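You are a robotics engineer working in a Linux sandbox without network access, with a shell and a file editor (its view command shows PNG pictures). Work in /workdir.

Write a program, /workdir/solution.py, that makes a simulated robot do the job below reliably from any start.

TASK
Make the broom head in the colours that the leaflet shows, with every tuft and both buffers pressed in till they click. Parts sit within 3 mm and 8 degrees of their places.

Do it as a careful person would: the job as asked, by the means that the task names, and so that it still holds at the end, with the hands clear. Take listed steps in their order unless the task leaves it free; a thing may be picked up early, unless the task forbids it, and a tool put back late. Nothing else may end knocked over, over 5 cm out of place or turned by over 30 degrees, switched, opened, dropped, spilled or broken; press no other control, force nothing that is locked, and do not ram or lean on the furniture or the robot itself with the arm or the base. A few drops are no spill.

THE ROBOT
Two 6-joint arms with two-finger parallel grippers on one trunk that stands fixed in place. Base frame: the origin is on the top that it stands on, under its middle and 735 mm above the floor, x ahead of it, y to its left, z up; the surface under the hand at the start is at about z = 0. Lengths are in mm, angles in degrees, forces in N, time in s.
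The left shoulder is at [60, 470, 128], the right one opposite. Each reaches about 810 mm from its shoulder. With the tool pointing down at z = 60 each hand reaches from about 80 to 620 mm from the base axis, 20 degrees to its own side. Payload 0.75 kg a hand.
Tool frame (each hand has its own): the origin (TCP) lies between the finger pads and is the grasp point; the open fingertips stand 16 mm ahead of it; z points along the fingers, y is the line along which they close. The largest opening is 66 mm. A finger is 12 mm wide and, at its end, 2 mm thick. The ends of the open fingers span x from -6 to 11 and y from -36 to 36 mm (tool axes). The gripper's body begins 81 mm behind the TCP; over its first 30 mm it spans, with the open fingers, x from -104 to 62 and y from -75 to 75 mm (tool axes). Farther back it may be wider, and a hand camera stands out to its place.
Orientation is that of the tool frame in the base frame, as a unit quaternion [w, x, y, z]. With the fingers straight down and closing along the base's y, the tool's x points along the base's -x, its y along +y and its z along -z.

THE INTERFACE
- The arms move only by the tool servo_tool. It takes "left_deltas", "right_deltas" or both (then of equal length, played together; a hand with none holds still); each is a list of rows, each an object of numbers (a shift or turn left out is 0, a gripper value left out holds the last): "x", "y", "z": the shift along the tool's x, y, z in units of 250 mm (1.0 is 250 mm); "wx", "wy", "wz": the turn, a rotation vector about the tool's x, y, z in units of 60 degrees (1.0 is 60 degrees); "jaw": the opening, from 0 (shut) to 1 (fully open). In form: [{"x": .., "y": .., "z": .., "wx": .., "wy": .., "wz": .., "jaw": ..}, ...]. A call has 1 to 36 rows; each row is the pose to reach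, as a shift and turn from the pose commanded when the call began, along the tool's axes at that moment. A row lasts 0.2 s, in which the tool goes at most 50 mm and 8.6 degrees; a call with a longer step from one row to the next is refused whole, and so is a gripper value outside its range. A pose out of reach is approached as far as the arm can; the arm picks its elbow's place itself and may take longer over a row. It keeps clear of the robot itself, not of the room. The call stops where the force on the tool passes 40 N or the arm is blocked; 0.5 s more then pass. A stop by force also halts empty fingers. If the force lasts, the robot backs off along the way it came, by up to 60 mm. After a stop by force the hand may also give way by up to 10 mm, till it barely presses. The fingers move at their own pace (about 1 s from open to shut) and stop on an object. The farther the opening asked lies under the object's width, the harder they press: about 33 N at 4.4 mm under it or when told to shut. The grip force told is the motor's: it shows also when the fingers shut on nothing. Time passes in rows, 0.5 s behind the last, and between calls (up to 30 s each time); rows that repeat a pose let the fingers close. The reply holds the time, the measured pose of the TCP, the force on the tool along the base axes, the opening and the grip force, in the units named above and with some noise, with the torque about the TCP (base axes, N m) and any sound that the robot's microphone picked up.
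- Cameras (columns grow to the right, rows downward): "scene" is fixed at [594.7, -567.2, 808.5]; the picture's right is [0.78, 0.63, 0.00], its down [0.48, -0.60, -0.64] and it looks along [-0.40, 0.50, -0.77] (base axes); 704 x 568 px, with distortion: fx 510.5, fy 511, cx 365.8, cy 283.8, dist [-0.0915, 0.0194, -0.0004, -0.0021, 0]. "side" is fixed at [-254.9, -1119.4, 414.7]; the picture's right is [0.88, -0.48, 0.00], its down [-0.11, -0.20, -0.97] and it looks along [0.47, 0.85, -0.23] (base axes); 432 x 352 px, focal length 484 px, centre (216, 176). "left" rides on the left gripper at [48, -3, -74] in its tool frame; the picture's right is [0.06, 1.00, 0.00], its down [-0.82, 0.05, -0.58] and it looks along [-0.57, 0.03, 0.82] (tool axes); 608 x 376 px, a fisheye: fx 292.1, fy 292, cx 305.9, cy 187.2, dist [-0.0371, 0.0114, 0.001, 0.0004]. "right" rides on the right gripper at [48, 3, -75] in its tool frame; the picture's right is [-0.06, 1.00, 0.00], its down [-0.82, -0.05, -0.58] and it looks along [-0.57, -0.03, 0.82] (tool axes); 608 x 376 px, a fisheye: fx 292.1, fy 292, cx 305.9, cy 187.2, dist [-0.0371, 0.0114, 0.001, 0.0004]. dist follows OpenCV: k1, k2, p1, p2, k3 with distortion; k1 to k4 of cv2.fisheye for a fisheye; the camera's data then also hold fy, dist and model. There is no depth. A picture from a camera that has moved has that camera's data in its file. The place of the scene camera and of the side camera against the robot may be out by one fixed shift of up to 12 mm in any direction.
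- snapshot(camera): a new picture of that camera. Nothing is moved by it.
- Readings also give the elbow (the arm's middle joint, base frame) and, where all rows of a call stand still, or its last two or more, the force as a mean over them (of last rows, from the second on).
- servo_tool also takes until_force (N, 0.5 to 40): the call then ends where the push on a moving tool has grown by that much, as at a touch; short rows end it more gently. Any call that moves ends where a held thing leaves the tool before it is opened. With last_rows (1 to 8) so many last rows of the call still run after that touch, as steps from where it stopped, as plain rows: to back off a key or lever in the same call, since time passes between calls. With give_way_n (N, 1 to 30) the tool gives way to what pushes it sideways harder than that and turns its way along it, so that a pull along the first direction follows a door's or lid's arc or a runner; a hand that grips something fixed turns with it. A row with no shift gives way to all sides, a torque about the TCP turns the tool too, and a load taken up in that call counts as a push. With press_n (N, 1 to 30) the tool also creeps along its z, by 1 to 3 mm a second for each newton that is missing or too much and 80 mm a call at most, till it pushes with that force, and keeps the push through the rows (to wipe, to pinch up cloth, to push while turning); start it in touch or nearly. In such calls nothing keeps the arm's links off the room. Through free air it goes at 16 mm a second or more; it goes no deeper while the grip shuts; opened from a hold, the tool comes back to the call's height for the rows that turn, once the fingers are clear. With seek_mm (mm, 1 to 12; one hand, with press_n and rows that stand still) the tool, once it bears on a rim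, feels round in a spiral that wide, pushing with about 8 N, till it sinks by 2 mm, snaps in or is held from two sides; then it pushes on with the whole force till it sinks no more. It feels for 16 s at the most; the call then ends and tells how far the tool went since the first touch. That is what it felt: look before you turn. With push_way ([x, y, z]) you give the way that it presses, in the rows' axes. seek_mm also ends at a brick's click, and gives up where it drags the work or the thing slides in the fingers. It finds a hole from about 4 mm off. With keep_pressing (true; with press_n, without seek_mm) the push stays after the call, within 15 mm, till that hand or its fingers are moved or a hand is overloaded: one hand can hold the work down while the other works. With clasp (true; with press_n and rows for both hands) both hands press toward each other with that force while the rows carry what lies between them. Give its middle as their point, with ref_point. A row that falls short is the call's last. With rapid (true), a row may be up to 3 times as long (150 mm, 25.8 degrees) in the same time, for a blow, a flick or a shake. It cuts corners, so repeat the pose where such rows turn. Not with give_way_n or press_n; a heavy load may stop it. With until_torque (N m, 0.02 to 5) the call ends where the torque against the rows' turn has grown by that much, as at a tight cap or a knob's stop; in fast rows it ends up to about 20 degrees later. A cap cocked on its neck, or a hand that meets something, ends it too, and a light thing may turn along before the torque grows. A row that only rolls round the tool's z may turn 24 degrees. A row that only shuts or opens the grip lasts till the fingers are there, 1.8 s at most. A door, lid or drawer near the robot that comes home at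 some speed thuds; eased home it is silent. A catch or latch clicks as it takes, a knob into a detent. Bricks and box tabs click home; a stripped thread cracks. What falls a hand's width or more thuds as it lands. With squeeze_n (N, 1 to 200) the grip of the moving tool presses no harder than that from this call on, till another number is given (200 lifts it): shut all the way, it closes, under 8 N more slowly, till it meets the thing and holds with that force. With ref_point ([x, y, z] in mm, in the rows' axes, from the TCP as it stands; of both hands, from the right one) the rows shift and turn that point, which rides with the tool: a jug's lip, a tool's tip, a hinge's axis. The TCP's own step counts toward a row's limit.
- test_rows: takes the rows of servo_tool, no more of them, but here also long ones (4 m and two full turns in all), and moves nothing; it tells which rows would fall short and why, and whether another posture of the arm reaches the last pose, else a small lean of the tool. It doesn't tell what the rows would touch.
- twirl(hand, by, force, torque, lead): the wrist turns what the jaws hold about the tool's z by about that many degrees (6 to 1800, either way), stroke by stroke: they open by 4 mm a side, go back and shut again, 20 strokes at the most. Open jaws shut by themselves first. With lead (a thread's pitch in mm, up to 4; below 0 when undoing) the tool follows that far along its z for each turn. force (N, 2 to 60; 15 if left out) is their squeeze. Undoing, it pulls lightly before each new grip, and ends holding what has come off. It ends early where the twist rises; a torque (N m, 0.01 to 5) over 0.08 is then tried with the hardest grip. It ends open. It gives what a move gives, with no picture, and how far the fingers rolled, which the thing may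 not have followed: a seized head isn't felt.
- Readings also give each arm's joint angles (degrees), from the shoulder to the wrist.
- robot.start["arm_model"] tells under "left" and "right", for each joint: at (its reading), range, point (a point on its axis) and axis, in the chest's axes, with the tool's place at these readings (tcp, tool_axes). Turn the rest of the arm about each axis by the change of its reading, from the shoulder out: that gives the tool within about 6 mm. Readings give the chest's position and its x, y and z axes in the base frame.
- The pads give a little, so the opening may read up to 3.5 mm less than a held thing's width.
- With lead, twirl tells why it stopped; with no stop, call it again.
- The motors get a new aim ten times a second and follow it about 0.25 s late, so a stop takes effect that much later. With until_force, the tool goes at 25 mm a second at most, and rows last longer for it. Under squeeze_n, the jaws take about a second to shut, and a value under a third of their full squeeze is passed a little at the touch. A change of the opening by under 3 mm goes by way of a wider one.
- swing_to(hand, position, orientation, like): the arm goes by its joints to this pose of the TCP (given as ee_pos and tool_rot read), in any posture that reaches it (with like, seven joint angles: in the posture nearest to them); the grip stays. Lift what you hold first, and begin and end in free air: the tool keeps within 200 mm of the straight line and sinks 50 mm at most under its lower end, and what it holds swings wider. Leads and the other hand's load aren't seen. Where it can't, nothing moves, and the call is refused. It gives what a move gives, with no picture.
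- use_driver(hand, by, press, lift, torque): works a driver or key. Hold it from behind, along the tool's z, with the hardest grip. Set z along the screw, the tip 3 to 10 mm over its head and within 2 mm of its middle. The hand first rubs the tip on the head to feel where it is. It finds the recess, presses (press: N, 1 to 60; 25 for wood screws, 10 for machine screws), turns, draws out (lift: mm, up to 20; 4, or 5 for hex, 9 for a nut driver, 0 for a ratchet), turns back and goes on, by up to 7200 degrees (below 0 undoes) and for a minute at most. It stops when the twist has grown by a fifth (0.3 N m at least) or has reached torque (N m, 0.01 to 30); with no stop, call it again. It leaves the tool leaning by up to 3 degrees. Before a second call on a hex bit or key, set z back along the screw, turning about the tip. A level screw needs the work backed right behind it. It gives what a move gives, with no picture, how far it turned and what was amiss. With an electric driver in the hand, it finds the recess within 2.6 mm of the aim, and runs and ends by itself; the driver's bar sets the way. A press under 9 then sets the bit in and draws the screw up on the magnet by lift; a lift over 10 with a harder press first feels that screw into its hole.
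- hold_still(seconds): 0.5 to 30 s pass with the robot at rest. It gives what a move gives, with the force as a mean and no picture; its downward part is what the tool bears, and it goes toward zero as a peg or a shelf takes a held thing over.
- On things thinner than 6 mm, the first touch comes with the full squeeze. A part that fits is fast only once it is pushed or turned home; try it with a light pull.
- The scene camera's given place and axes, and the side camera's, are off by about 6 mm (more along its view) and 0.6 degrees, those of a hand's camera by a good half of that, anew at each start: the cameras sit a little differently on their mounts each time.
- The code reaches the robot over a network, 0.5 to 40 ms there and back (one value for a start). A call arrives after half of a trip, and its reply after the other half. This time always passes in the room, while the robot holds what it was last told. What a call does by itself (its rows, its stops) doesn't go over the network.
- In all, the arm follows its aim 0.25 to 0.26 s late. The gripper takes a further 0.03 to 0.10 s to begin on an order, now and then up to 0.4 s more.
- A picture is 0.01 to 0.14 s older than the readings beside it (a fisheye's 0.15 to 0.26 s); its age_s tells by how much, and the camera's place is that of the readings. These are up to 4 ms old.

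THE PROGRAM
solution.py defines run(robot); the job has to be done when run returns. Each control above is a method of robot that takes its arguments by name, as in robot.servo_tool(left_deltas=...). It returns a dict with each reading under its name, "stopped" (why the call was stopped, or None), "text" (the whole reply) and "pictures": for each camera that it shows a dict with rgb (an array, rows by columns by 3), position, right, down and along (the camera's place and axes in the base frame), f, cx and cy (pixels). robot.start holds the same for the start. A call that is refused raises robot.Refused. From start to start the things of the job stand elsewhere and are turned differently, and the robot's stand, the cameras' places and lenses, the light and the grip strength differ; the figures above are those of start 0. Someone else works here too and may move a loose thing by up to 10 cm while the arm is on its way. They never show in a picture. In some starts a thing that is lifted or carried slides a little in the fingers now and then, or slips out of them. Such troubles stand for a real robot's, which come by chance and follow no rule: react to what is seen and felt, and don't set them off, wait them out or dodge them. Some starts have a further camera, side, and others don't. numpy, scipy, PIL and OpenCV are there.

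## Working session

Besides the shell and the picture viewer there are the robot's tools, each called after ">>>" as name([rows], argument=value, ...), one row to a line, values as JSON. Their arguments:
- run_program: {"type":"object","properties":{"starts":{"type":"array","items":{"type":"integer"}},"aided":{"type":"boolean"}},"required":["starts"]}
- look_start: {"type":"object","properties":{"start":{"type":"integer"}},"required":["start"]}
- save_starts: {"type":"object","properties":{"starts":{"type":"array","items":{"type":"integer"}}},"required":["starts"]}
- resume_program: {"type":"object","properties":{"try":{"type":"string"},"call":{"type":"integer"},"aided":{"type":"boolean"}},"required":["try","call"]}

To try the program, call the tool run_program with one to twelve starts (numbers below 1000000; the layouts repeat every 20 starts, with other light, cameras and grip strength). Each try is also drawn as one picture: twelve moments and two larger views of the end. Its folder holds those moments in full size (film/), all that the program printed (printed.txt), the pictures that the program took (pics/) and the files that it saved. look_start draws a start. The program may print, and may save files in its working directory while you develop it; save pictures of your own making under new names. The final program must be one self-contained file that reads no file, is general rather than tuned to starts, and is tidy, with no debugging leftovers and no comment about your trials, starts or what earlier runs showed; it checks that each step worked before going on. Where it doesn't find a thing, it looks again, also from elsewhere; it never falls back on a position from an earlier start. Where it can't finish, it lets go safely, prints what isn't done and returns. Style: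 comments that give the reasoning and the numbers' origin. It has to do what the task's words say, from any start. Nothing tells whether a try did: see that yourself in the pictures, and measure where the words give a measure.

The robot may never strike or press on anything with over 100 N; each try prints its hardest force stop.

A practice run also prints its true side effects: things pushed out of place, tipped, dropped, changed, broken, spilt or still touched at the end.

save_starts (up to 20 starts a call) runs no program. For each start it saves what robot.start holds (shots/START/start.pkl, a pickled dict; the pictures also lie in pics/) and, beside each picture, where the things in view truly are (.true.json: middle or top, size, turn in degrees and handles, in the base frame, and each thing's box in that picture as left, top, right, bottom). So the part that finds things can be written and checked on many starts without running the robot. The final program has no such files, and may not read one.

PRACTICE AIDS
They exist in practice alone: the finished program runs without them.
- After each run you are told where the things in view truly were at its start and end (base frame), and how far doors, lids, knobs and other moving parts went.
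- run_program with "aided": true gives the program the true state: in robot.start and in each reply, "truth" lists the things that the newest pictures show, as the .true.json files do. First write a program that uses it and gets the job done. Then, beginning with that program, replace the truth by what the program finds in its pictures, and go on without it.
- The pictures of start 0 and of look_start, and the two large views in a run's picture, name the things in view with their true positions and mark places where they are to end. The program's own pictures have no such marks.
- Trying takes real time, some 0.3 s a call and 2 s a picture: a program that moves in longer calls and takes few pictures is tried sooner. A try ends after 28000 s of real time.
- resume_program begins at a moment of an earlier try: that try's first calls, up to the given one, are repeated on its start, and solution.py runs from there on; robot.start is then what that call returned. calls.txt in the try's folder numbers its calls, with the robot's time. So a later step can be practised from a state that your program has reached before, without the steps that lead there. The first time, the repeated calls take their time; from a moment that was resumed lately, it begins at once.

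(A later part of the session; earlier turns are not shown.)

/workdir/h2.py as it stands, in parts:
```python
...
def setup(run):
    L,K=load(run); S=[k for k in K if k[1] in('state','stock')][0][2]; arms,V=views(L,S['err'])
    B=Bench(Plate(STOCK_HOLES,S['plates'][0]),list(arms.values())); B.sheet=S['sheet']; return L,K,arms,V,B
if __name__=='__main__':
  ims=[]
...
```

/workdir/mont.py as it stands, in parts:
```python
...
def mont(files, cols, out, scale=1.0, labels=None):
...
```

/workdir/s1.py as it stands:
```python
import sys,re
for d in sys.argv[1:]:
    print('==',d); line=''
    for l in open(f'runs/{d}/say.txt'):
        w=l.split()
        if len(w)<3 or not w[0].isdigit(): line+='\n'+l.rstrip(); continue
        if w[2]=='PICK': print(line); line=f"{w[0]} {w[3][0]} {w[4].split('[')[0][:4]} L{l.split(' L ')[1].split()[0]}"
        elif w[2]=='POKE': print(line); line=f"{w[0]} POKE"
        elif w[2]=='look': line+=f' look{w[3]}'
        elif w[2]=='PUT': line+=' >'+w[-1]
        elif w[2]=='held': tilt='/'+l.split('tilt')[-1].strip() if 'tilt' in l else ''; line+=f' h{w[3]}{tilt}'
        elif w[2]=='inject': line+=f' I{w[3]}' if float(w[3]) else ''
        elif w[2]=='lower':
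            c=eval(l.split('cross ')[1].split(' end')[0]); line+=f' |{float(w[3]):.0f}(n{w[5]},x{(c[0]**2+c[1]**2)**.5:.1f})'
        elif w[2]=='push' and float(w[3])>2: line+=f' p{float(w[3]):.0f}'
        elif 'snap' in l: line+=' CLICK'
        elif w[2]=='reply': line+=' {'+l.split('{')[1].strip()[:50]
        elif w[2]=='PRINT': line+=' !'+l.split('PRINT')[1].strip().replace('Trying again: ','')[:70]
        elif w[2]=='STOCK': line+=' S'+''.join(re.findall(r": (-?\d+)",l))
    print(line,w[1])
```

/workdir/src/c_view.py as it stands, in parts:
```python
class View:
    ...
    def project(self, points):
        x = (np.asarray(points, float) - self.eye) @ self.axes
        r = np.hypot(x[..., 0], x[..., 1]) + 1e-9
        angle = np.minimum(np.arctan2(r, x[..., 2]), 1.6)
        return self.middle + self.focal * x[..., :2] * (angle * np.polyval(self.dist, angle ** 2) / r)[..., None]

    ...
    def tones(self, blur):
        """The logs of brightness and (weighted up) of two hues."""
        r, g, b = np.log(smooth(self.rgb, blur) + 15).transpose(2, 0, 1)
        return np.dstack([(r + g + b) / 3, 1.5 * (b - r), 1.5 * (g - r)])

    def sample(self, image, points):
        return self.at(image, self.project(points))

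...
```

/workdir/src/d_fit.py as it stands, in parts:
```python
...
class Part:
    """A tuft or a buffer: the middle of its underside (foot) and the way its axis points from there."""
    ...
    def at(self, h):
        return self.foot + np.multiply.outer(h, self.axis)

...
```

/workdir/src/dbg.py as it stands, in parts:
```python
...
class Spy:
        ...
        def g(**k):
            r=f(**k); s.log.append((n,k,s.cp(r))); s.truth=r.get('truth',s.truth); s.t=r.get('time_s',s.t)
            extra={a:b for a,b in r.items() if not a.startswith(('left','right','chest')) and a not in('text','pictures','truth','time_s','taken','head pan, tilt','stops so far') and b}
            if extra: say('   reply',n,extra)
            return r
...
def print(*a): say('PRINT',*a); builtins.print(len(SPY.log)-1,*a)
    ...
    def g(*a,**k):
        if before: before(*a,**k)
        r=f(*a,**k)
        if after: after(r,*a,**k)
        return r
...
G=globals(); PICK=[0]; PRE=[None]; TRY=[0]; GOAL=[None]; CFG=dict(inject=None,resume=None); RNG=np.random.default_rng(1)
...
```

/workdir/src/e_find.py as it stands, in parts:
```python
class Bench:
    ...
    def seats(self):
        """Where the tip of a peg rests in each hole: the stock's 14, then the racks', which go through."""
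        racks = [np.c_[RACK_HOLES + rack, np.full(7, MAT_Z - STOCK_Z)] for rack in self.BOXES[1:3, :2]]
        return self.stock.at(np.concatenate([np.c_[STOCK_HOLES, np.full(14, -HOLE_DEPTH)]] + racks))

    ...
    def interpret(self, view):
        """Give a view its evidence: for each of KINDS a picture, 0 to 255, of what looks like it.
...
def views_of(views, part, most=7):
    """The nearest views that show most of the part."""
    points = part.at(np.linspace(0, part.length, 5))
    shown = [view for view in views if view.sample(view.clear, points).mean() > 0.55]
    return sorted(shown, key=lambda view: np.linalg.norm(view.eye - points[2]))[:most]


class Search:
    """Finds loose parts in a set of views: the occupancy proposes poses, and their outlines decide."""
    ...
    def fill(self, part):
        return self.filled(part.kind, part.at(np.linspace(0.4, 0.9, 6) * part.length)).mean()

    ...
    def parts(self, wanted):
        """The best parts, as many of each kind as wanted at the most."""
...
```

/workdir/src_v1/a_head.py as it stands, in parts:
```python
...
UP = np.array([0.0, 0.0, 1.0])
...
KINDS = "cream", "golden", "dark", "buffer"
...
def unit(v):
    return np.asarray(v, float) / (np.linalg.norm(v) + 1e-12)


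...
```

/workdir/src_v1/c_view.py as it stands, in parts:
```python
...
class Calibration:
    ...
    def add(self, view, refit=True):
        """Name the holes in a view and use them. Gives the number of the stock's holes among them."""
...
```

>>> run_program(starts=[2,8,11,17,5,12], aided=true)

```text
start 2: the program ran to its end; ended at 797 s after 597 calls; force stops 0; side effects: none; picture: runs/017_start2/film.png
truly, at the start (base frame, mm): cream tuft middle [315.0, 30.0, 52.0], turned -79.0 degrees; cream tuft middle [290.0, 110.0, 52.0], turned 170.0 degrees; cream tuft middle [408.0, -75.0, 52.0], turned 79.0 degrees; cream tuft middle [435.0, 35.0, 52.0], turned 156.0 degrees; cream tuft middle [454.0, 342.0, 52.0], turned 130.0 degrees; cream tuft middle [321.0, 452.0, 25.0], turned 166.0 degrees; golden tuft middle [416.0, -357.0, 52.0], turned -175.0 degrees; golden tuft middle [273.0, -348.0, 52.0], turned -45.0 degrees; golden tuft middle [506.0, -305.0, 10.0], turned -104.0 degrees; golden tuft middle [375.0, 78.0, 52.0], turned 131.0 degrees; dark brown tuft middle [430.0, 267.0, 52.0], turned 114.0 degrees; dark brown tuft middle [346.0, -71.0, 52.0], turned 156.0 degrees; dark brown tuft middle [411.0, -278.0, 52.0], turned 69.0 degrees; dark brown tuft middle [225.0, 237.0, 52.0], turned 134.0 degrees; rubber buffer middle [428.0, -199.0, 20.0], turned -149.0 degrees; rubber buffer middle [437.0, 94.0, 20.0], turned 83.0 degrees
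truly, at the end (base frame, mm): cream tuft middle [315.0, 30.0, 52.0], turned -79.0 degrees; cream tuft middle [282.0, 87.0, 52.0], turned 155.0 degrees; cream tuft middle [392.0, -69.0, 52.0], turned 85.0 degrees; cream tuft middle [436.0, 36.0, 52.0], turned 146.0 degrees; cream tuft middle [189.0, 55.0, 62.0], turned 174.0 degrees; cream tuft middle [231.0, 55.0, 62.0], turned 33.0 degrees; golden tuft middle [230.0, -65.0, 62.0], turned -115.0 degrees; golden tuft middle [188.0, -65.0, 62.0], turned -135.0 degrees; golden tuft middle [506.0, -305.0, 10.0], turned -104.0 degrees; golden tuft middle [313.0, 84.0, 52.0], turned 126.0 degrees; dark brown tuft middle [231.0, 135.0, 62.0], turned 8.0 degrees; dark brown tuft middle [346.0, -71.0, 52.0], turned 156.0 degrees; dark brown tuft middle [230.0, -105.0, 62.0], turned 175.0 degrees; dark brown tuft middle [188.0, 105.0, 54.0], turned 165.0 degrees; rubber buffer middle [404.0, -195.0, 20.0], turned -154.0 degrees; rubber buffer middle [425.0, 99.0, 20.0], turned 93.0 degrees
597 6 placed 0 silent

start 8: the program ran to its end; ended at 592 s after 427 calls; force stops 0; side effects: none; picture: runs/017_start8/film.png
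truly, at the start (base frame, mm): cream tuft middle [236.0, 342.0, 52.0], turned -118.0 degrees; cream tuft middle [407.0, 346.0, 52.0], turned -173.0 degrees; cream tuft middle [299.0, -342.0, 40.0], turned -75.0 degrees; cream tuft middle [373.0, 73.0, 52.0], turned 160.0 degrees; cream tuft middle [218.0, 391.0, 52.0], turned -117.0 degrees; cream tuft middle [436.0, 287.0, 52.0], turned 21.0 degrees; golden tuft middle [436.0, -119.0, 52.0], turned -48.0 degrees; golden tuft middle [423.0, -178.0, 52.0], turned -134.0 degrees; golden tuft middle [256.0, -251.0, 52.0], turned 67.0 degrees; golden tuft middle [254.0, -305.0, 52.0], turned 2.0 degrees; dark brown tuft middle [506.0, 344.0, 10.0], turned -91.0 degrees; dark brown tuft middle [346.0, -43.0, 52.0], turned -23.0 degrees; dark brown tuft middle [207.0, -227.0, 52.0], turned -68.0 degrees; dark brown tuft middle [383.0, 157.0, 52.0], turned -65.0 degrees; rubber buffer middle [430.0, -19.0, 20.0], turned 77.0 degrees; rubber buffer middle [296.0, 42.0, 20.0], turned -119.0 degrees
truly, at the end (base frame, mm): cream tuft middle [235.0, 340.0, 52.0], turned -128.0 degrees; cream tuft middle [309.0, 215.0, 64.0], turned -164.0 degrees; cream tuft middle [241.0, -27.0, 76.0], turned -75.0 degrees; cream tuft middle [373.0, 73.0, 52.0], turned 160.0 degrees; cream tuft middle [272.0, 185.0, 41.0], turned -85.0 degrees; cream tuft middle [436.0, 287.0, 52.0], turned 21.0 degrees; golden tuft middle [436.0, -119.0, 52.0], turned -48.0 degrees; golden tuft middle [423.0, -178.0, 52.0], turned -134.0 degrees; golden tuft middle [236.0, -84.0, 62.0], turned 53.0 degrees; golden tuft middle [251.0, -127.0, 22.0], turned 153.0 degrees; dark brown tuft middle [506.0, 344.0, 10.0], turned -91.0 degrees; dark brown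 tuft middle [340.0, -2.0, 22.0], turned -2.0 degrees; dark brown tuft middle [211.0, -167.0, 22.0], turned 168.0 degrees; dark brown tuft middle [383.0, 157.0, 52.0], turned -65.0 degrees; rubber buffer middle [211.0, -97.0, 39.0], turned 90.0 degrees; rubber buffer middle [269.0, 108.0, 27.0], turned -119.0 degrees
427 0 placed 0 silent

start 11: the program ran to its end; ended at 775 s after 578 calls; force stops 0; side effects: none; picture: runs/017_start11/film.png
truly, at the start (base frame, mm): cream tuft middle [331.0, -43.0, 52.0], turned -78.0 degrees; cream tuft middle [283.0, 235.0, 52.0], turned -170.0 degrees; cream tuft middle [343.0, -481.0, 10.0], turned 177.0 degrees; cream tuft middle [477.0, 304.0, 52.0], turned 84.0 degrees; cream tuft middle [446.0, 242.0, 52.0], turned 148.0 degrees; cream tuft middle [362.0, 362.0, 52.0], turned -2.0 degrees; golden tuft middle [453.0, -311.0, 52.0], turned -23.0 degrees; golden tuft middle [441.0, 53.0, 52.0], turned 66.0 degrees; golden tuft middle [439.0, 1.0, 52.0], turned -99.0 degrees; golden tuft middle [366.0, -111.0, 52.0], turned 22.0 degrees; dark brown tuft middle [478.0, 174.0, 52.0], turned -59.0 degrees; dark brown tuft middle [355.0, -235.0, 52.0], turned -2.0 degrees; dark brown tuft middle [484.0, -32.0, 52.0], turned 21.0 degrees; dark brown tuft middle [466.0, 109.0, 52.0], turned -148.0 degrees; rubber buffer middle [481.0, -146.0, 20.0], turned 22.0 degrees; rubber buffer middle [449.0, -82.0, 20.0], turned -176.0 degrees
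truly, at the end (base frame, mm): cream tuft middle [320.0, -50.0, 52.0], turned -81.0 degrees; cream tuft middle [258.0, 79.0, 76.0], turned -159.0 degrees; cream tuft middle [343.0, -481.0, 10.0], turned 177.0 degrees; cream tuft middle [239.0, -35.0, 62.0], turned 98.0 degrees; cream tuft middle [448.0, 241.0, 52.0], turned 149.0 degrees; cream tuft middle [281.0, 5.0, 62.0], turned -78.0 degrees; golden tuft middle [281.0, -115.0, 62.0], turned 22.0 degrees; golden tuft middle [239.0, 45.0, 62.0], turned 5.0 degrees; golden tuft middle [439.0, 1.0, 52.0], turned -99.0 degrees; golden tuft middle [367.0, -113.0, 52.0], turned 24.0 degrees; dark brown tuft middle [281.0, 85.0, 62.0], turned -106.0 degrees; dark brown tuft middle [281.0, -155.0, 62.0], turned 88.0 degrees; dark brown tuft middle [484.0, -32.0, 52.0], turned 21.0 degrees; dark brown tuft middle [467.0, 108.0, 52.0], turned -153.0 degrees; rubber buffer middle [462.0, -149.0, 20.0], turned 10.0 degrees; rubber buffer middle [410.0, -107.0, 20.0], turned -177.0 degrees
578 6 placed 0 silent

start 17: the program ran to its end; ended at 788 s after 582 calls; force stops 0; side effects: none; picture: runs/017_start17/film.png
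truly, at the start (base frame, mm): cream tuft middle [412.0, -139.0, 52.0], turned 32.0 degrees; cream tuft middle [369.0, 402.0, 27.0], turned -168.0 degrees; cream tuft middle [433.0, -52.0, 52.0], turned -178.0 degrees; cream tuft middle [250.0, 280.0, 52.0], turned -117.0 degrees; cream tuft middle [435.0, 312.0, 52.0], turned 66.0 degrees; cream tuft middle [293.0, 356.0, 52.0], turned -177.0 degrees; golden tuft middle [360.0, -49.0, 52.0], turned 97.0 degrees; golden tuft middle [361.0, 66.0, 52.0], turned -117.0 degrees; golden tuft middle [441.0, -297.0, 52.0], turned 152.0 degrees; golden tuft middle [430.0, 52.0, 52.0], turned -44.0 degrees; dark brown tuft middle [412.0, 217.0, 52.0], turned 13.0 degrees; dark brown tuft middle [250.0, -241.0, 52.0], turned 122.0 degrees; dark brown tuft middle [413.0, -186.0, 52.0], turned -159.0 degrees; dark brown tuft middle [418.0, 151.0, 52.0], turned 146.0 degrees; rubber buffer middle [318.0, -124.0, 20.0], turned -161.0 degrees; rubber buffer middle [252.0, -296.0, 20.0], turned -96.0 degrees
truly, at the end (base frame, mm): cream tuft middle [417.0, -123.0, 22.0], turned -131.0 degrees; cream tuft middle [231.0, -35.0, 62.0], turned -6.0 degrees; cream tuft middle [433.0, -52.0, 52.0], turned -178.0 degrees; cream tuft middle [213.0, 187.0, 26.0], turned -169.0 degrees; cream tuft middle [311.0, 135.0, 64.0], turned 54.0 degrees; cream tuft middle [231.0, 5.0, 62.0], turned -162.0 degrees; golden tuft middle [360.0, -49.0, 52.0], turned 97.0 degrees; golden tuft middle [189.0, 45.0, 62.0], turned 153.0 degrees; golden tuft middle [230.0, -115.0, 62.0], turned -163.0 degrees; golden tuft middle [371.0, 51.0, 52.0], turned -44.0 degrees; dark brown tuft middle [231.0, 85.0, 62.0], turned -31.0 degrees; dark brown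 tuft middle [230.0, -155.0, 62.0], turned 106.0 degrees; dark brown tuft middle [445.0, -220.0, 22.0], turned -145.0 degrees; dark brown tuft middle [405.0, 147.0, 52.0], turned 159.0 degrees; rubber buffer middle [291.0, -94.0, 20.0], turned 170.0 degrees; rubber buffer middle [234.0, -249.0, 20.0], turned -94.0 degrees
582 6 placed 0 silent

start 5: the program ran to its end; ended at 591 s after 427 calls; force stops 0; side effects: none; picture: runs/017_start5/film.png
truly, at the start (base frame, mm): cream tuft middle [443.0, -7.0, 52.0], turned -91.0 degrees; cream tuft middle [367.0, 428.0, 52.0], turned -38.0 degrees; cream tuft middle [487.0, 161.0, 52.0], turned 18.0 degrees; cream tuft middle [272.0, 387.0, 52.0], turned 135.0 degrees; cream tuft middle [339.0, 65.0, 52.0], turned -139.0 degrees; cream tuft middle [316.0, 472.0, 40.0], turned 95.0 degrees; golden tuft middle [477.0, -76.0, 52.0], turned -22.0 degrees; golden tuft middle [375.0, 1.0, 52.0], turned 37.0 degrees; golden tuft middle [281.0, -215.0, 52.0], turned 69.0 degrees; golden tuft middle [439.0, -314.0, 52.0], turned 46.0 degrees; dark brown tuft middle [313.0, 308.0, 52.0], turned -2.0 degrees; dark brown tuft middle [449.0, -188.0, 52.0], turned 36.0 degrees; dark brown tuft middle [268.0, -304.0, 52.0], turned -114.0 degrees; dark brown tuft middle [456.0, 224.0, 52.0], turned -31.0 degrees; rubber buffer middle [269.0, 275.0, 20.0], turned -86.0 degrees; rubber buffer middle [457.0, 41.0, 20.0], turned 89.0 degrees
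truly, at the end (base frame, mm): cream tuft middle [443.0, -7.0, 52.0], turned -91.0 degrees; cream tuft middle [354.0, 374.0, 64.0], turned -32.0 degrees; cream tuft middle [465.0, 154.0, 52.0], turned 9.0 degrees; cream tuft middle [269.0, 381.0, 52.0], turned 135.0 degrees; cream tuft middle [339.0, 65.0, 52.0], turned -139.0 degrees; cream tuft middle [315.0, 472.0, 40.0], turned 98.0 degrees; golden tuft middle [477.0, -76.0, 52.0], turned -22.0 degrees; golden tuft middle [375.0, 1.0, 52.0], turned 37.0 degrees; golden tuft middle [282.0, -214.0, 52.0], turned 76.0 degrees; golden tuft middle [266.0, 23.0, 46.0], turned 2.0 degrees; dark brown tuft middle [313.0, 308.0, 52.0], turned -2.0 degrees; dark brown tuft middle [451.0, -188.0, 52.0], turned 38.0 degrees; dark brown tuft middle [272.0, -364.0, 16.0], turned 30.0 degrees; dark brown tuft middle [456.0, 224.0, 52.0], turned -31.0 degrees; rubber buffer middle [270.0, 263.0, 26.0], turned -79.0 degrees; rubber buffer middle [458.0, 41.0, 20.0], turned 89.0 degrees
427 0 placed 0 silent

start 12: the program ran to its end; ended at 790 s after 578 calls; force stops 0; side effects: none; picture: runs/017_start12/film.png
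truly, at the start (base frame, mm): cream tuft middle [422.0, 74.0, 52.0], turned 76.0 degrees; cream tuft middle [275.0, 317.0, 52.0], turned -63.0 degrees; cream tuft middle [419.0, -140.0, 52.0], turned -67.0 degrees; cream tuft middle [267.0, 188.0, 52.0], turned 20.0 degrees; cream tuft middle [481.0, 192.0, 52.0], turned 25.0 degrees; cream tuft middle [272.0, 232.0, 52.0], turned 5.0 degrees; golden tuft middle [321.0, -345.0, 52.0], turned 75.0 degrees; golden tuft middle [311.0, -281.0, 52.0], turned 76.0 degrees; golden tuft middle [370.0, -430.0, 52.0], turned -7.0 degrees; golden tuft middle [490.0, -261.0, 52.0], turned 14.0 degrees; dark brown tuft middle [383.0, 29.0, 52.0], turned -152.0 degrees; dark brown tuft middle [263.0, -248.0, 52.0], turned -157.0 degrees; dark brown tuft middle [465.0, -129.0, 52.0], turned -171.0 degrees; dark brown tuft middle [426.0, 341.0, 52.0], turned -63.0 degrees; rubber buffer middle [428.0, -59.0, 20.0], turned -34.0 degrees; rubber buffer middle [433.0, 6.0, 20.0], turned 96.0 degrees
truly, at the end (base frame, mm): cream tuft middle [325.0, 68.0, 22.0], turned 9.0 degrees; cream tuft middle [280.0, 5.0, 62.0], turned -64.0 degrees; cream tuft middle [419.0, -140.0, 52.0], turned -67.0 degrees; cream tuft middle [267.0, 189.0, 52.0], turned 25.0 degrees; cream tuft middle [410.0, 110.0, 64.0], turned 38.0 degrees; cream tuft middle [238.0, 5.0, 62.0], turned 96.0 degrees; golden tuft middle [238.0, -115.0, 62.0], turned -1.0 degrees; golden tuft middle [238.0, 81.0, 46.0], turned 11.0 degrees; golden tuft middle [280.0, -115.0, 62.0], turned 129.0 degrees; golden tuft middle [490.0, -261.0, 52.0], turned 14.0 degrees; dark brown tuft middle [383.0, 29.0, 52.0], turned -152.0 degrees; dark brown tuft middle [280.0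, -155.0, 62.0], turned -65.0 degrees; dark brown tuft middle [286.0, -297.0, 22.0], turned -171.0 degrees; dark brown tuft middle [280.0, 85.0, 62.0], turned -109.0 degrees; rubber buffer middle [428.0, -58.0, 26.0], turned -31.0 degrees; rubber buffer middle [395.0, -41.0, 20.0], turned 89.0 degrees
578 6 placed 0 silent
```

```bash
cd /workdir; sort -k2 -n /tmp/mem.log | tail -n 2; awk '{s+=$4}END{print s/NR}' /tmp/mem.log; python3 s1.py 017_start{2,11,17,12} | grep -E "seat|!|==" | cut -c1-130; python3 s1.py 017_start{8,5} | grep -E "!" | cut -c1-130; for s in 2 8 11 17 5 12; do grep -h "STOCK" runs/017_start$s/say.txt | cut -c1-250; done
```

```text
13:51:22 1690 2294 0.05
13:52:53 1696 2287 0.24
0.521707
== 017_start2
123 r gold L14 look1.03 |0(n3,x0.6) >seat h1.02/0 h1.02/1 |0(n12,x0.5) p6 CLICK p10
156 r dark L14 look1.01 |0(n4,x0.6) >seat h1.04/1 h1.02/0 |0(n11,x1.0) p6 CLICK p10
189 r gold L14 look1.0 |1(n4,x0.4) >seat h1.09/1 h1.1/1 |-0(n10,x1.7) CLICK p6
220 l dark L14 look0.87 |0(n3,x0.2) >seat h0.9/1 h0.89/1 |1(n11,x1.0) p6 CLICK p10
253 l crea L35 look0.97 |-1(n4,x1.2) >seat h0.62/2 h0.65/2 |18(n6,x2.2) h0.68/1 h0.63/2 CLICK |2(n12,x0.9)
304 l crea L14 look0.96 |-0(n3,x0.5) >seat h0.97/1 h1.09/1 CLICK |0(n14,x0.7)
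413 l buff L8 look1.04 |-0(n3,x0.3) {'heard': 'thud'} !6 placed 0 silent 797s
== 017_start11
123 r gold L14 look0.85 |0(n4,x0.5) >seat h0.96/2 h0.97/2 |1(n11,x0.1) CLICK p6
155 l dark L14 look0.91 |-0(n3,x0.9) >seat h0.87/0 h0.84/1 CLICK |-0(n10,x0.7)
185 l gold L14 look0.91 |-3(n4,x1.7) >seat h0.82/0 h0.86/1 CLICK |1(n10,x0.6)
215 r dark L14 look0.77 |-1(n4,x0.9) >seat h0.86/0 h0.83/1 |1(n11,x0.4) p6 CLICK p10
249 l crea L14 look0.85 |-0(n3,x0.9) >seat h0.83/0 h0.99/2 |1(n10,x1.3) p6 CLICK p10
281 l crea L14 look0.83 |-1(n3,x0.1) >seat h0.9/1 h1.02/1 CLICK |2(n10,x0.4)
392 r buff L8 look1.05 |-1(n4,x1.0) {'heard': 'thud'} !6 placed 0 silent 776s
== 017_start17
123 r gold L14 look1.0 |0(n4,x0.5) >seat h1.01/1 h1.04/1 |-0(n11,x0.4) p6 CLICK p10
156 l dark L14 look0.89 |-1(n4,x0.9) >seat h0.88/1 h0.85/1 |-0(n10,x0.5) p6 CLICK p10
189 l gold L14 look0.9 |-1(n4,x0.6) >seat h0.8/1 h0.89/1 |0(n10,x0.1) p6 CLICK p10
221 r dark L14 look0.83 |-0(n4,x0.6) >seat h0.93/1 h0.9/0 |1(n11,x0.8) p6 CLICK p10
255 l crea L35 look0.91 |-1(n4,x0.6) >seat h0.86/4 h0.78/4 CLICK |4(n9,x0.6)
289 l crea L14 look0.71 |-0(n3,x0.9) >seat h0.78/2 h0.86/0 CLICK |0(n11,x0.4)
395 r buff L8 look1.02 |-1(n5,x0.7) {'heard': 'thud'} !6 placed 0 silent 788s
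== 017_start12
123 r gold L14 look0.94 |-0(n3,x0.3) >seat h1.02/0 h1.01/1 |0(n12,x0.6) p6 CLICK p10
156 l dark L14 look0.94 |-0(n3,x0.4) >seat h0.85/1 h0.86/1 CLICK |1(n11,x0.4)
187 r gold L14 look0.91 |1(n3,x1.1) >seat h1.03/0 h1.01/1 |0(n11,x0.8) p6 CLICK p10
220 r dark L14 look0.84 |-1(n4,x0.7) >seat h1.01/0 h0.94/0 |1(n13,x0.4) p6 CLICK p10
255 l crea L14 look0.91 |-0(n3,x0.9) >seat h0.88/0 h0.89/1 CLICK |0(n10,x0.8)
285 l crea L14 look0.76 |0(n3,x0.6) >seat h1.01/0 h1.12/1 CLICK |0(n8,x0.7)
391 r buff L8 look0.99 |-1(n4,x0.8) !6 placed 0 silent 790s
242 r dark L14 look1.04 |0(n3,x0.2) {'heard': 'thud'} !0 placed 0 silent 592s
242 r dark L14 look0.99 |-1(n3,x0.7) !0 placed 0 silent 591s
123 159s STOCK {'cream': 0, 'golden': 0, 'dark': 0, 'buffer': 0} golden[469.8, -304.0, 5.6][0.99, -0.01, 0.13] cream[329.3, 425.9, 1.7][-0.04, 0.78, 0.62]
123 160s STOCK {'cream': 0, 'golden': 0, 'dark': 0, 'buffer': 0} dark[468.0, 344.7, 4.5][0.99, -0.01, 0.13]
123 160s STOCK {'cream': 0, 'golden': 0, 'dark': 0, 'buffer': 0} cream[347.8, -441.1, 9.5][0.05, -1.0, 0.04]
123 159s STOCK {'cream': 0, 'golden': 0, 'dark': 0, 'buffer': 0} cream[380.4, 367.9, 6.0][-0.03, 0.85, 0.53]
123 164s STOCK {'cream': 0, 'golden': 0, 'dark': 0, 'buffer': 0}
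123 162s STOCK {'cream': 0, 'golden': 0, 'dark': 0, 'buffer': 0}
```

```bash
cd /workdir && pkill -f "sleep 30"; cat > m13.py <<'EOF'
from h2 import *
import time,dev
def truth_at(L,a,b):
    T=[]
    for n,k,r in L[a:b]:
        for t in r.get('truth') or []:
            if not any(t['name']==u['name'] and math.dist(t['centre'],u['centre'])<6 for u in T): T.append(t)
    return T
def gauge_from(L,B,K):
    # rigid fit of the first stock-taking's upright parts to the truth
    i,_,S=[k for k in K if k[1]=='stock'][0]; T=truth_at(L,0,i+1); P=[];Q=[]
    for p in S['loose']:
        p=Part(*p); c=p.at(p.length/2); t=min([t for t in T if p.kind in t['name']],key=lambda t:math.dist(t['centre'],c))
        if p.axis[2]==1 and math.dist(t['centre'],c)<15: P.append(c);Q.append(t['centre'])
    P=np.array(P);G=np.array(Q)-P; g=G.mean(0)*[1,1,0]; m=P.mean(0); d=P-m; yaw=np.sum(d[:,0]*(G-g)[:,1]-d[:,1]*(G-g)[:,0])/np.sum(d[:,:2]**2)
    return lambda c: g+yaw*np.cross(UP,c-m)
def scenes(run):
    L,K,arms,V,B=setup(run); ga=gauge_from(L,B,K); S0=[k for k in K if k[1]=='stock'][0][2]
    def make(tag,a,b,S):
        for arm,col in zip(arms.values(),S['board']): arm.board_colour=col
        views=[B.interpret(V[i]) for i in V if a<i<=b]; seats=[Part(*p) for p in S['seats']]; placed=[seats[i] for i in S['placed']]
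        T=[dict(t,c=np.array(t['centre'])-ga(np.array(t['centre']))) for t in truth_at(L,a+1,b+1) if 'tuft' in t['name'] or 'buffer' in t['name']]
        T=[t for t in T if not any(math.dist(p.at(p.length/2),t['c'])<6 for p in placed)]
        wanted={k:sum(s.kind==k and s not in placed for s in seats) for k in KINDS}
        return f'{run}:{tag}',views,B,placed,wanted,T
    i0=[k for k in K if k[1]=='stock'][0][0]
    yield make('init',10,i0,S0)
    D=[k for k in K if k[1]=='dropped']
    if D:
        R=[k[0] for k in K if k[1]=='round']
        yield make('r0',D[0][0],R[1],D[0][2]); yield make('r1',R[1],R[3],D[0][2])
    else:
        last=0
        for n,(i,t,k) in enumerate(K):
            if t=='stock' and i>i0:
                a=max(j for j,t,_ in K[:n] if t in('look','held','lower')); yield make(f'{i}',a-2,i,k)
def report(name,views,B,placed,wanted,T,verbose=True):
    t0=time.time(); S=Search(views,B,placed); C=[]
    for f in ('upright','tilted'):
        def spy(kind,g=getattr(S,f)):
            for q,p in g(kind): C.append((q,S.fill(p),p)); yield q,p
        setattr(S,f,spy)
    P=S.parts(wanted); used=set(); lines=[]; bad=0
    def near(p):
        c=p.at(p.length/2); d=[math.dist(c,t['c']) if p.kind in t['name'] else 999 for t in T]+[998]; k=int(np.argmin(d)); return k,d[k]
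    tilt=lambda p:round(math.degrees(math.acos(np.clip(p.axis[2],-1,1))))
    def ok(p):
        k,d=near(p); return d<9 and (abs(tilt(p)-T[k]['tilt'])<14 if p.is_tuft else min(abs(tilt(p)-T[k]['tilt']),abs(180-tilt(p)-T[k]['tilt']))<25)
    for p in P:
        k,d=near(p); q,f=next(((q,f) for q,f,x in C if x is p),(0,0))
        if not ok(p): bad+=1; lines.append(f'  FALSE {p.kind} q{q:.2f} f{f:.2f} mid{p.at(p.length/2).round()} tilt{tilt(p)} d{d:.0f}'+(f" ttilt{T[k]['tilt']}" if d<30 else ''))
        else:
            used.add(k)
            if (T[k]['tilt']>5 or q<.72) and verbose: lines.append(f"  ok {p.kind} q{q:.2f} f{f:.2f} d{d:.1f} tilt {tilt(p)}/{T[k]['tilt']} z{T[k]['c'][2]:.0f}")
    for k,t in enumerate(T):
        if k not in used:
            bad+=1; c=[(round(float(q),2),round(float(f),2),round(near(p)[1]),tilt(p)) for q,f,p in C if near(p)[0]==k and near(p)[1]<30]
            lines.append(f"  MISSED {t['name'][:6]} {t['c'].round()} tilt{t['tilt']} cands(q,f,d,tilt) {c}")
    fq=sorted([(round(float(q),2),p.kind[:4]) for q,f,p in C if near(p)[1]>20 and f>.2],reverse=True)[:3]
    print(name,len(views),'views',f'{time.time()-t0:.0f}s','true',len(T),'of',sum(wanted.values()),'bad',bad,'phantoms',fq); 
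    for l in lines: print(l)
    sys.stdout.flush()
if __name__=='__main__':
    for run in sys.argv[1:]:
        run,_,tag=run.partition(':')
        for sc in scenes(run):
            if sc[0].split(':')[1].startswith(tag): report(*sc)
EOF
(python3 m13.py 017_start{2,8,11} 016_start3 > /tmp/o1.txt 2>&1 &  python3 m13.py 017_start{17,5,12} 016_start16 > /tmp/o2.txt 2>&1; wait); cat /tmp/o1.txt /tmp/o2.txt
```

```text
017_start2:init 38 views 37s true 16 of 16 bad 0 phantoms [(0.68, 'dark'), (0.62, 'gold'), (0.45, 'crea')]
  ok golden q0.98 f0.82 d1.1 tilt 83/86 z10
  ok cream q0.91 f0.58 d3.6 tilt 52/58 z25
017_start2:r0 28 views 19s true 10 of 10 bad 0 phantoms [(0.62, 'gold'), (0.5, 'dark'), (0.38, 'crea')]
  ok cream q0.70 f0.61 d0.8 tilt 0/0 z52
  ok golden q1.07 f0.81 d1.5 tilt 81/86 z10
  ok dark q0.93 f0.85 d1.5 tilt 64/67 z54
  ok golden q0.71 f0.84 d2.2 tilt 1/0 z52
017_start2:r1 28 views 18s true 10 of 10 bad 4 phantoms [(0.82, 'crea'), (0.76, 'crea'), (0.66, 'crea')]
  FALSE golden q1.03 f0.80 mid[ 510. -305.   16.] tilt69 d6 ttilt86
  ok dark q0.90 f0.83 d0.3 tilt 68/67 z54
  FALSE cream q0.82 f0.37 mid[505. 168.  48.] tilt58 d145
  MISSED cream  [319.  32.  52.] tilt0 cands(q,f,d,tilt) [(0.68, 0.58, 1, 0), (0.74, 0.58, 1, 2), (0.7, 0.58, 1, 2), (0.47, 0.53, 24, 117)]
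  MISSED golden [ 509. -304.   10.] tilt86 cands(q,f,d,tilt) [(1.03, 0.8, 6, 69), (0.5, 0.42, 6, 110)]
017_start8:init 38 views 11s true 16 of 16 bad 0 phantoms [(0.6, 'dark'), (0.54, 'dark'), (0.41, 'dark')]
  ok dark q0.89 f0.83 d1.9 tilt 83/86 z10
017_start8:r0 28 views 28s true 16 of 16 bad 4 phantoms [(0.86, 'crea'), (0.84, 'crea'), (0.78, 'crea')]
  FALSE buffer q0.72 f0.80 mid[271. 106.  20.] tilt0 d7 ttilt25
  ok golden q1.09 f0.73 d2.9 tilt 79/86 z22
  ok dark q0.98 f0.75 d1.4 tilt 82/86 z22
  ok dark q0.98 f0.83 d1.8 tilt 83/86 z10
  ok buffer q0.92 f0.48 d1.1 tilt 14/19 z39
  ok dark q0.91 f0.40 d1.3 tilt 85/86 z22
  FALSE cream q0.87 f0.73 mid[258. 184.  42.] tilt99 d14 ttilt97
  MISSED cream  [272. 184.  41.] tilt97 cands(q,f,d,tilt) [(0.38, 0.69, 12, 0), (0.87, 0.73, 14, 99), (0.76, 0.83, 15, 86), (0.75, 0.55, 27, 81), (0.6, 0.62, 2, 75)]
  MISSED rubber [270. 107.  27.] tilt25 cands(q,f,d,tilt) [(0.72, 0.8, 7, 0), (0.72, 0.28, 12, 82), (1.08, 0.07, 1, 22)]
017_start8:r1 28 views 28s true 16 of 16 bad 4 phantoms [(0.85, 'crea'), (0.71, 'crea'), (0.7, 'crea')]
  ok golden q1.06 f0.89 d1.7 tilt 82/86 z22
  ok buffer q1.02 f0.86 d0.9 tilt 26/25 z27
  ok buffer q0.97 f0.54 d1.4 tilt 16/19 z39
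  FALSE dark q0.96 f0.81 mid[509. 344.  14.] tilt71 d5 ttilt86
  ok dark q0.96 f0.80 d1.4 tilt 81/86 z22
  ok dark q0.94 f0.47 d1.2 tilt 85/86 z22
  FALSE cream q0.85 f0.38 mid[507. 133.  49.] tilt58 d146
  MISSED cream  [272. 184.  41.] tilt97 cands(q,f,d,tilt) [(0.39, 0.59, 12, 0), (0.61, 0.86, 24, 61), (0.76, 0.87, 2, 89), (0.65, 0.8, 16, 105), (0.76, 0.87, 2, 88)]
  MISSED dark b [506. 344.  10.] tilt86 cands(q,f,d,tilt) [(0.96, 0.81, 5, 71), (0.64, 0.8, 28, 91)]
017_start11:init 38 views 13s true 16 of 16 bad 0 phantoms [(0.8, 'crea'), (0.75, 'crea'), (0.61, 'crea')]
  ok cream q0.80 f0.59 d1.6 tilt 88/86 z10
017_start11:r0 28 views 11s true 10 of 10 bad 0 phantoms [(0.78, 'crea'), (0.62, 'crea'), (0.62, 'crea')]
  ok cream q0.81 f0.78 d2.8 tilt 89/86 z10
017_start11:r1 28 views 8s true 10 of 10 bad 0 phantoms [(0.81, 'crea'), (0.75, 'crea'), (0.72, 'crea')]
  ok cream q0.82 f0.72 d2.2 tilt 90/86 z10
016_start3:init 38 views 7s true 16 of 16 bad 0 phantoms [(0.64, 'gold'), (0.58, 'gold'), (0.57, 'gold')]
  ok golden q1.01 f0.82 d2.3 tilt 78/86 z10
016_start3:562 14 views 6s true 6 of 5 bad 2 phantoms [(0.67, 'dark'), (0.35, 'dark'), (0.33, 'buff')]
  ok dark q1.02 f0.83 d1.1 tilt 86/87 z22
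  MISSED dark b [274. 266.  52.] tilt0 cands(q,f,d,tilt) []
  MISSED dark b [ 488. -108.   52.] tilt0 cands(q,f,d,tilt) []
017_start17:init 38 views 19s true 16 of 16 bad 0 phantoms [(0.77, 'crea'), (0.48, 'crea'), (0.47, 'crea')]
  ok cream q0.86 f0.54 d4.0 tilt 58/64 z27
017_start17:r0 28 views 22s true 10 of 10 bad 2 phantoms [(0.78, 'crea'), (0.72, 'crea'), (0.6, 'crea')]
  ok buffer q1.06 f0.60 d0.4 tilt 0/180 z20
  ok dark q0.98 f0.85 d1.6 tilt 84/87 z22
  ok cream q0.82 f0.89 d1.8 tilt 85/92 z26
  FALSE cream q0.78 f0.37 mid[512. 121.  61.] tilt76 d194
  MISSED cream  [ 419. -128.   22.] tilt86 cands(q,f,d,tilt) [(0.6, 0.57, 8, 86), (0.52, 0.62, 20, 56), (0.45, 0.58, 22, 59), (0.53, 0.13, 21, 85)]
017_start17:r1 28 views 17s true 10 of 10 bad 4 phantoms [(0.8, 'crea'), (0.8, 'crea'), (0.71, 'crea')]
  ok buffer q1.06 f0.50 d0.4 tilt 0/180 z20
  ok dark q0.99 f0.79 d1.5 tilt 84/87 z22
  FALSE cream q0.80 f0.53 mid[230. -28. 111.] tilt84 d187
  FALSE cream q0.80 f0.54 mid[505. 125.  67.] tilt65 d188
  MISSED cream  [ 419. -128.   22.] tilt86 cands(q,f,d,tilt) [(0.43, 0.27, 20, 84), (0.41, 0.46, 23, 57), (0.58, 0.51, 9, 84), (0.58, 0.5, 9, 84)]
  MISSED cream  [219. 185.  26.] tilt92 cands(q,f,d,tilt) [(0.25, 0.54, 29, 0), (0.74, 0.86, 3, 90), (0.53, 0.7, 12, 85)]
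017_start5:init 38 views 4s true 16 of 16 bad 0 phantoms [(0.35, 'buff'), (0.31, 'buff'), (0.25, 'buff')]
017_start5:r0 28 views 15s true 16 of 16 bad 0 phantoms [(0.59, 'dark'), (0.55, 'buff'), (0.48, 'gold')]
  ok buffer q0.84 f0.57 d6.6 tilt 0/23 z26
  ok dark q0.97 f0.89 d1.6 tilt 92/94 z16
  ok golden q0.92 f0.85 d3.3 tilt 79/86 z46
017_start5:r1 28 views 15s true 16 of 16 bad 0 phantoms [(0.58, 'dark'), (0.57, 'buff'), (0.56, 'dark')]
  ok buffer q0.86 f0.24 d4.5 tilt 0/23 z26
  ok dark q0.99 f0.91 d1.6 tilt 93/94 z16
  ok golden q0.85 f0.70 d0.5 tilt 86/86 z46
017_start12:init 38 views 4s true 16 of 16 bad 0 phantoms [(0.36, 'buff'), (0.33, 'buff'), (0.33, 'buff')]
017_start12:r0 28 views 27s true 10 of 10 bad 2 phantoms [(0.74, 'crea'), (0.72, 'crea'), (0.66, 'gold')]
  ok buffer q0.76 f0.89 d7.2 tilt 0/22 z26
  ok dark q0.96 f0.86 d1.0 tilt 84/86 z22
  FALSE cream q0.86 f0.60 mid[328.  73.  23.] tilt65 d1 ttilt86
  ok golden q0.85 f0.72 d3.1 tilt 80/87 z46
  MISSED cream  [329.  72.  22.] tilt86 cands(q,f,d,tilt) [(0.64, 0.57, 18, 110), (0.86, 0.6, 1, 65)]
017_start12:r1 28 views 19s true 10 of 10 bad 2 phantoms [(0.91, 'crea'), (0.79, 'crea'), (0.76, 'crea')]
  ok buffer q0.71 f0.85 d8.0 tilt 0/22 z26
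  ok dark q1.01 f0.80 d1.0 tilt 84/86 z22
  FALSE cream q0.91 f0.33 mid[301.  -3. 112.] tilt80 d120
  ok golden q0.85 f0.70 d0.7 tilt 87/87 z46
  MISSED cream  [329.  72.  22.] tilt86 cands(q,f,d,tilt) [(0.73, 0.41, 17, 100), (0.82, 0.5, 13, 105), (0.78, 0.36, 18, 86), (0.75, 0.42, 17, 102)]
016_start16:init 38 views 11s true 16 of 16 bad 0 phantoms [(0.57, 'dark'), (0.4, 'buff'), (0.38, 'buff')]
  ok dark q0.98 f0.57 d0.5 tilt 86/86 z10
016_start16:738 15 views 10s true 3 of 3 bad 4 phantoms [(0.98, 'dark'), (0.91, 'dark'), (0.89, 'dark')]
  FALSE dark q0.98 f0.37 mid[217. 162.  72.] tilt49 d338
  FALSE buffer q0.70 f0.58 mid[234. 214.  55.] tilt25 d51
  MISSED dark b [ 289. -167.   33.] tilt86 cands(q,f,d,tilt) [(0.66, 0.91, 6, 80), (0.59, 0.76, 22, 86)]
  MISSED rubber [243. 328.  20.] tilt0 cands(q,f,d,tilt) []
016_start16:790 15 views 5s true 3 of 3 bad 2 phantoms [(0.88, 'dark'), (0.7, 'dark'), (0.56, 'dark')]
  FALSE dark q0.88 f0.20 mid[287.   7. 127.] tilt120 d198
  MISSED dark b [ 289. -167.   33.] tilt86 cands(q,f,d,tilt) []
016_start16:842 15 views 10s true 3 of 3 bad 4 phantoms [(0.92, 'dark'), (0.68, 'dark'), (0.68, 'buff')]
  FALSE dark q0.92 f0.39 mid[170. 162.  70.] tilt49 d351
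  FALSE buffer q0.68 f0.57 mid[234. 218.  52.] tilt25 d46
  MISSED dark b [ 289. -167.   33.] tilt86 cands(q,f,d,tilt) [(0.64, 0.89, 6, 80), (0.45, 0.87, 24, 76)]
  MISSED rubber [243. 328.  20.] tilt0 cands(q,f,d,tilt) []
016_start16:894 15 views 8s true 3 of 3 bad 1 phantoms [(0.38, 'dark'), (0.38, 'buff'), (0.37, 'buff')]
  MISSED dark b [ 289. -167.   33.] tilt86 cands(q,f,d,tilt) []
016_start16:937 29 views 10s true 3 of 3 bad 0 phantoms [(0.54, 'dark'), (0.41, 'dark'), (0.41, 'dark')]
  ok dark q0.66 f0.89 d6.5 tilt 75/86 z33
016_start16:1203 14 views 10s true 3 of 3 bad 2 phantoms [(0.96, 'dark'), (0.9, 'dark'), (0.89, 'dark')]
  ok dark q1.01 f0.91 d4.4 tilt 89/99 z32
  FALSE buffer q0.70 f0.58 mid[234. 214.  54.] tilt26 d50
  MISSED rubber [243. 328.  20.] tilt0 cands(q,f,d,tilt) []
016_start16:1298 14 views 7s true 4 of 3 bad 3 phantoms [(0.79, 'dark'), (0.57, 'dark'), (0.53, 'dark')]
  ok dark q1.21 f0.89 d0.8 tilt 83/86 z22
  MISSED dark b [ 434. -242.   30.] tilt98 cands(q,f,d,tilt) []
  MISSED rubber [243. 328.  20.] tilt0 cands(q,f,d,tilt) []
  MISSED rubber [234. 251.  20.] tilt0 cands(q,f,d,tilt) []
```

```bash
cd /workdir && cat > m14.py <<'EOF'
from m13 import *
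ims=[]
for run,tag,c in (('017_start17','r0',(419,-128,22)),('017_start12','r1',(329,72,22)),('017_start8','r0',(272,184,41)),('016_start16','738',(289,-167,33))):
    for name,views,B,placed,wanted,T in scenes(run):
        if name.endswith(tag):
            kind='dark' if '016' in run else 'cream'
            vs=views_of(views,Part(kind,np.array(c)-[0,0,10]),4); row=[];ev=[]
            for v in vs:
                u=v.project(c); M=np.array([[3,0,112-3*u[0]],[0,3,112-3*u[1]]]); s=np.linalg.norm(v.eye-c)/90; M=np.array([[s,0,112-s*u[0]],[0,s,112-s*u[1]]])*1.0; M[:,:2]*=1; 
                k=s*.75; M=np.array([[k,0,112-k*u[0]],[0,k,112-k*u[1]]])
                ims.append(cv2.warpAffine(bgr(255*(v.rgb/230)**.8),M,(225,225),flags=cv2.INTER_CUBIC)); ims.append(cv2.cvtColor(cv2.warpAffine(v.evidence[KINDS.index(kind)],M,(225,225)),cv2.COLOR_GRAY2BGR))
            print(name,[round(np.linalg.norm(v.eye-c)) for v in vs]); break
mont(ims,8,'v/a.png')
EOF
python3 m14.py
```

```text
017_start17:r0 [305, 307, 309, 331]
017_start12:r1 [262, 264, 329, 346]
017_start8:r0 [265, 267, 268, 273]
016_start16:738 [184, 283, 284, 286]
```

View /workdir/v/a.png

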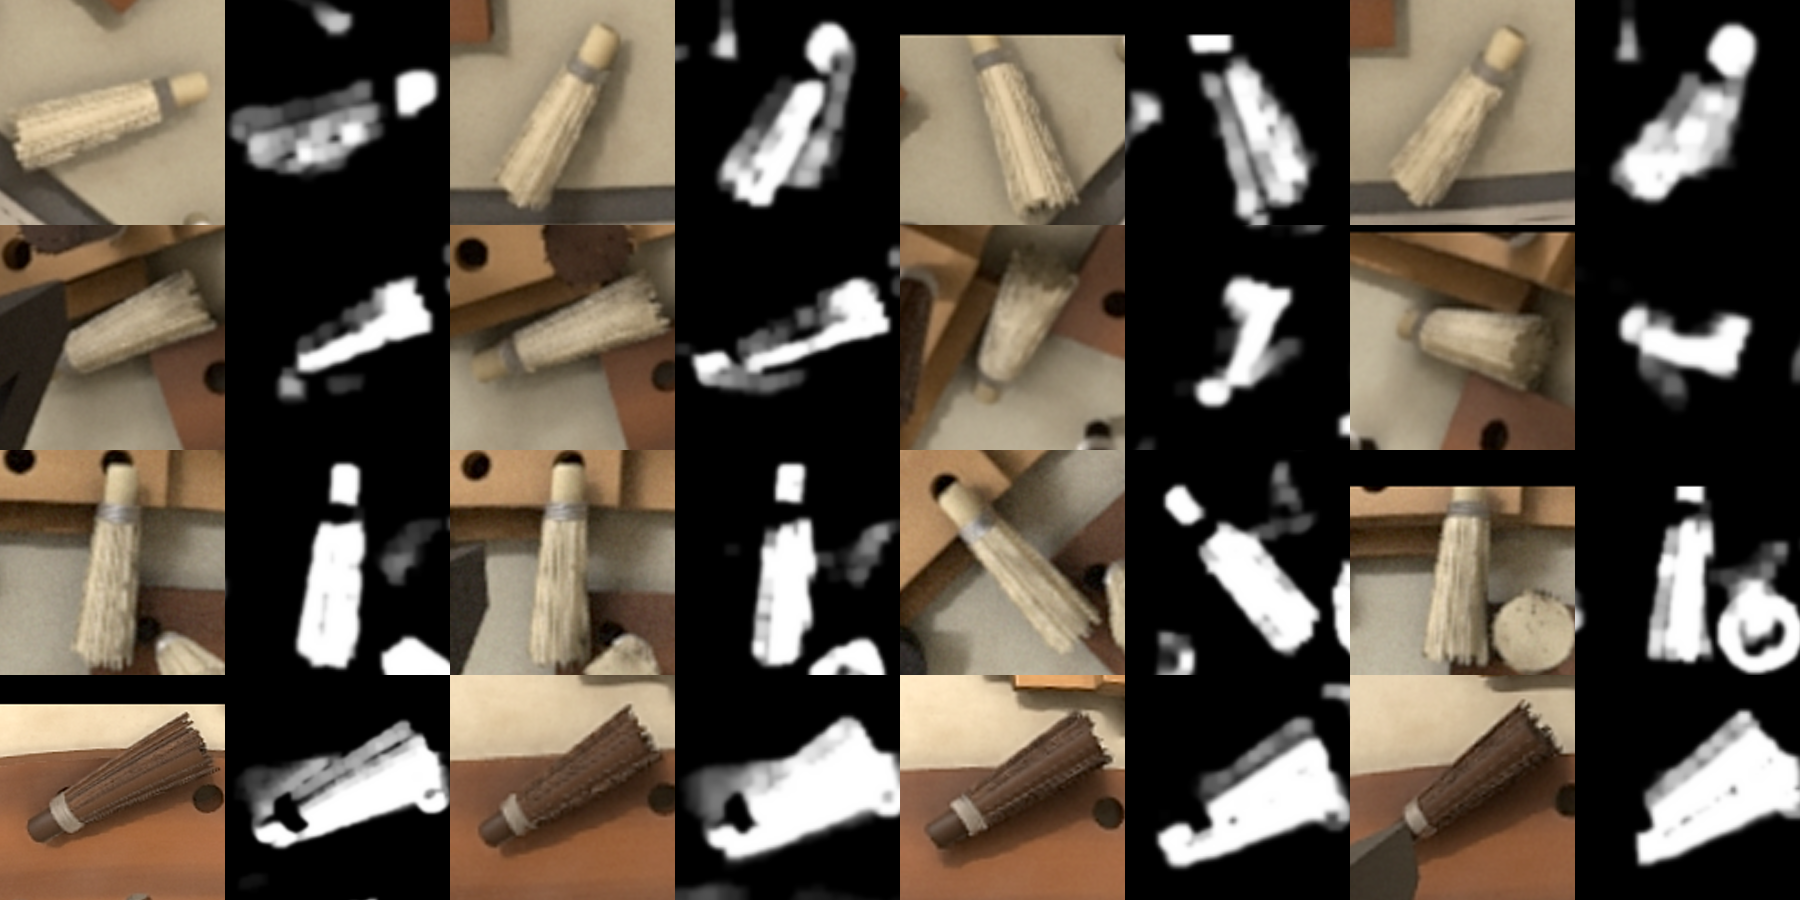

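```bash
cd /workdir && cat > m15.py <<'EOF'
from m13 import *
import h6
def steps(view,p):
    # colour on the ferrule less that on the bristles / peg next to it, along the near side
    front=view.eye-p.foot; front=unit(front-(front@p.axis)*p.axis); side=np.cross(p.axis,front); t=view.tones(.8)
    def col(hs,r): return np.mean([view.sample(t,p.at(h)+r*(math.cos(a)*front+math.sin(a)*side)) for h in hs for a in(-.7,-.35,0,.35,.7)],0)
    ang=math.degrees(math.acos(abs(unit(view.eye-p.at(18))@p.axis)))
    if ang<22 or view.sample(view.clear,p.at([8,18,28])).min()<1: return None
    f=col((16,18,20),7.8); return np.r_[f-col((25,27,29),8.2),f-col((4,6),5.7)]
out={}
for run in ('017_start17','017_start12','017_start8','017_start11','017_start2'):
    L,K,arms,V,B=setup(run); S=[k for k in K if k[1]=='stock'][0]
    for p in S[2]['loose']:
        p=Part(*p)
        if p.is_tuft:
            for v in views_of([V[i] for i in V if 10<i<=S[0]],p):
                s=steps(v,p)
                if s is not None: out.setdefault((p.kind,'up' if p.upright else 'lying'),[]).append(s)
    for i,t,k in K:
        if t=='held' and k['part'][0]!='buffer':
            v=V[i]; v.clear=np.ones_like(v.clear); s=steps(v,Part(*k['part']))
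            if s is not None: out.setdefault((k['part'][0],'held'),[]).append(s)
for k in sorted(out): d=np.array(out[k]); print(k,len(d),'\n  p10',np.percentile(d,10,0),'med',np.median(d,0),'p90',np.percentile(d,90,0))
EOF
python3 m15.py
```

```text
('cream', 'held') 18 
  p10 [-0.16  0.16  0.04 -0.08  0.38  0.11] med [0.01 0.26 0.07 0.04 0.43 0.14] p90 [0.06 0.3  0.1  0.26 0.6  0.21]
('cream', 'lying') 21 
  p10 [-0.32  0.04  0.   -0.23  0.1   0.02] med [-0.26  0.1   0.02 -0.12  0.21  0.05] p90 [-0.11  0.18  0.04  0.16  0.34  0.09]
('cream', 'up') 115 
  p10 [-0.07  0.11  0.03  0.12  0.06  0.01] med [0.07 0.19 0.05 0.33 0.2  0.05] p90 [0.19 0.26 0.08 0.54 0.35 0.09]
('dark', 'held') 16 
  p10 [0.65 0.29 0.18 0.46 0.28 0.14] med [0.88 0.45 0.25 0.73 0.4  0.2 ] p90 [1.11 0.63 0.34 0.98 0.54 0.26]
('dark', 'lying') 7 
  p10 [ 0.43  0.23  0.15 -0.1   0.07  0.  ] med [1.12 0.62 0.35 0.87 0.31 0.21] p90 [1.24 0.67 0.36 1.19 0.39 0.25]
('dark', 'up') 75 
  p10 [0.58 0.25 0.13 0.34 0.06 0.01] med [1.   0.43 0.23 0.85 0.23 0.07] p90 [1.2  0.59 0.31 1.35 0.39 0.17]
('golden', 'held') 16 
  p10 [0.14 1.   0.33 0.19 0.91 0.43] med [0.29 1.14 0.37 0.49 1.16 0.49] p90 [0.38 1.19 0.42 0.53 1.27 0.52]
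('golden', 'lying') 7 
  p10 [-0.14  0.93  0.29  0.23  0.22  0.14] med [0.23 1.21 0.38 0.46 1.11 0.45] p90 [0.38 1.29 0.4  0.94 1.46 0.55]
('golden', 'up') 88 
  p10 [0.14 0.58 0.21 0.18 0.04 0.02] med [0.32 0.84 0.29 0.49 0.45 0.19] p90 [0.47 1.13 0.37 0.83 1.06 0.4 ]
```

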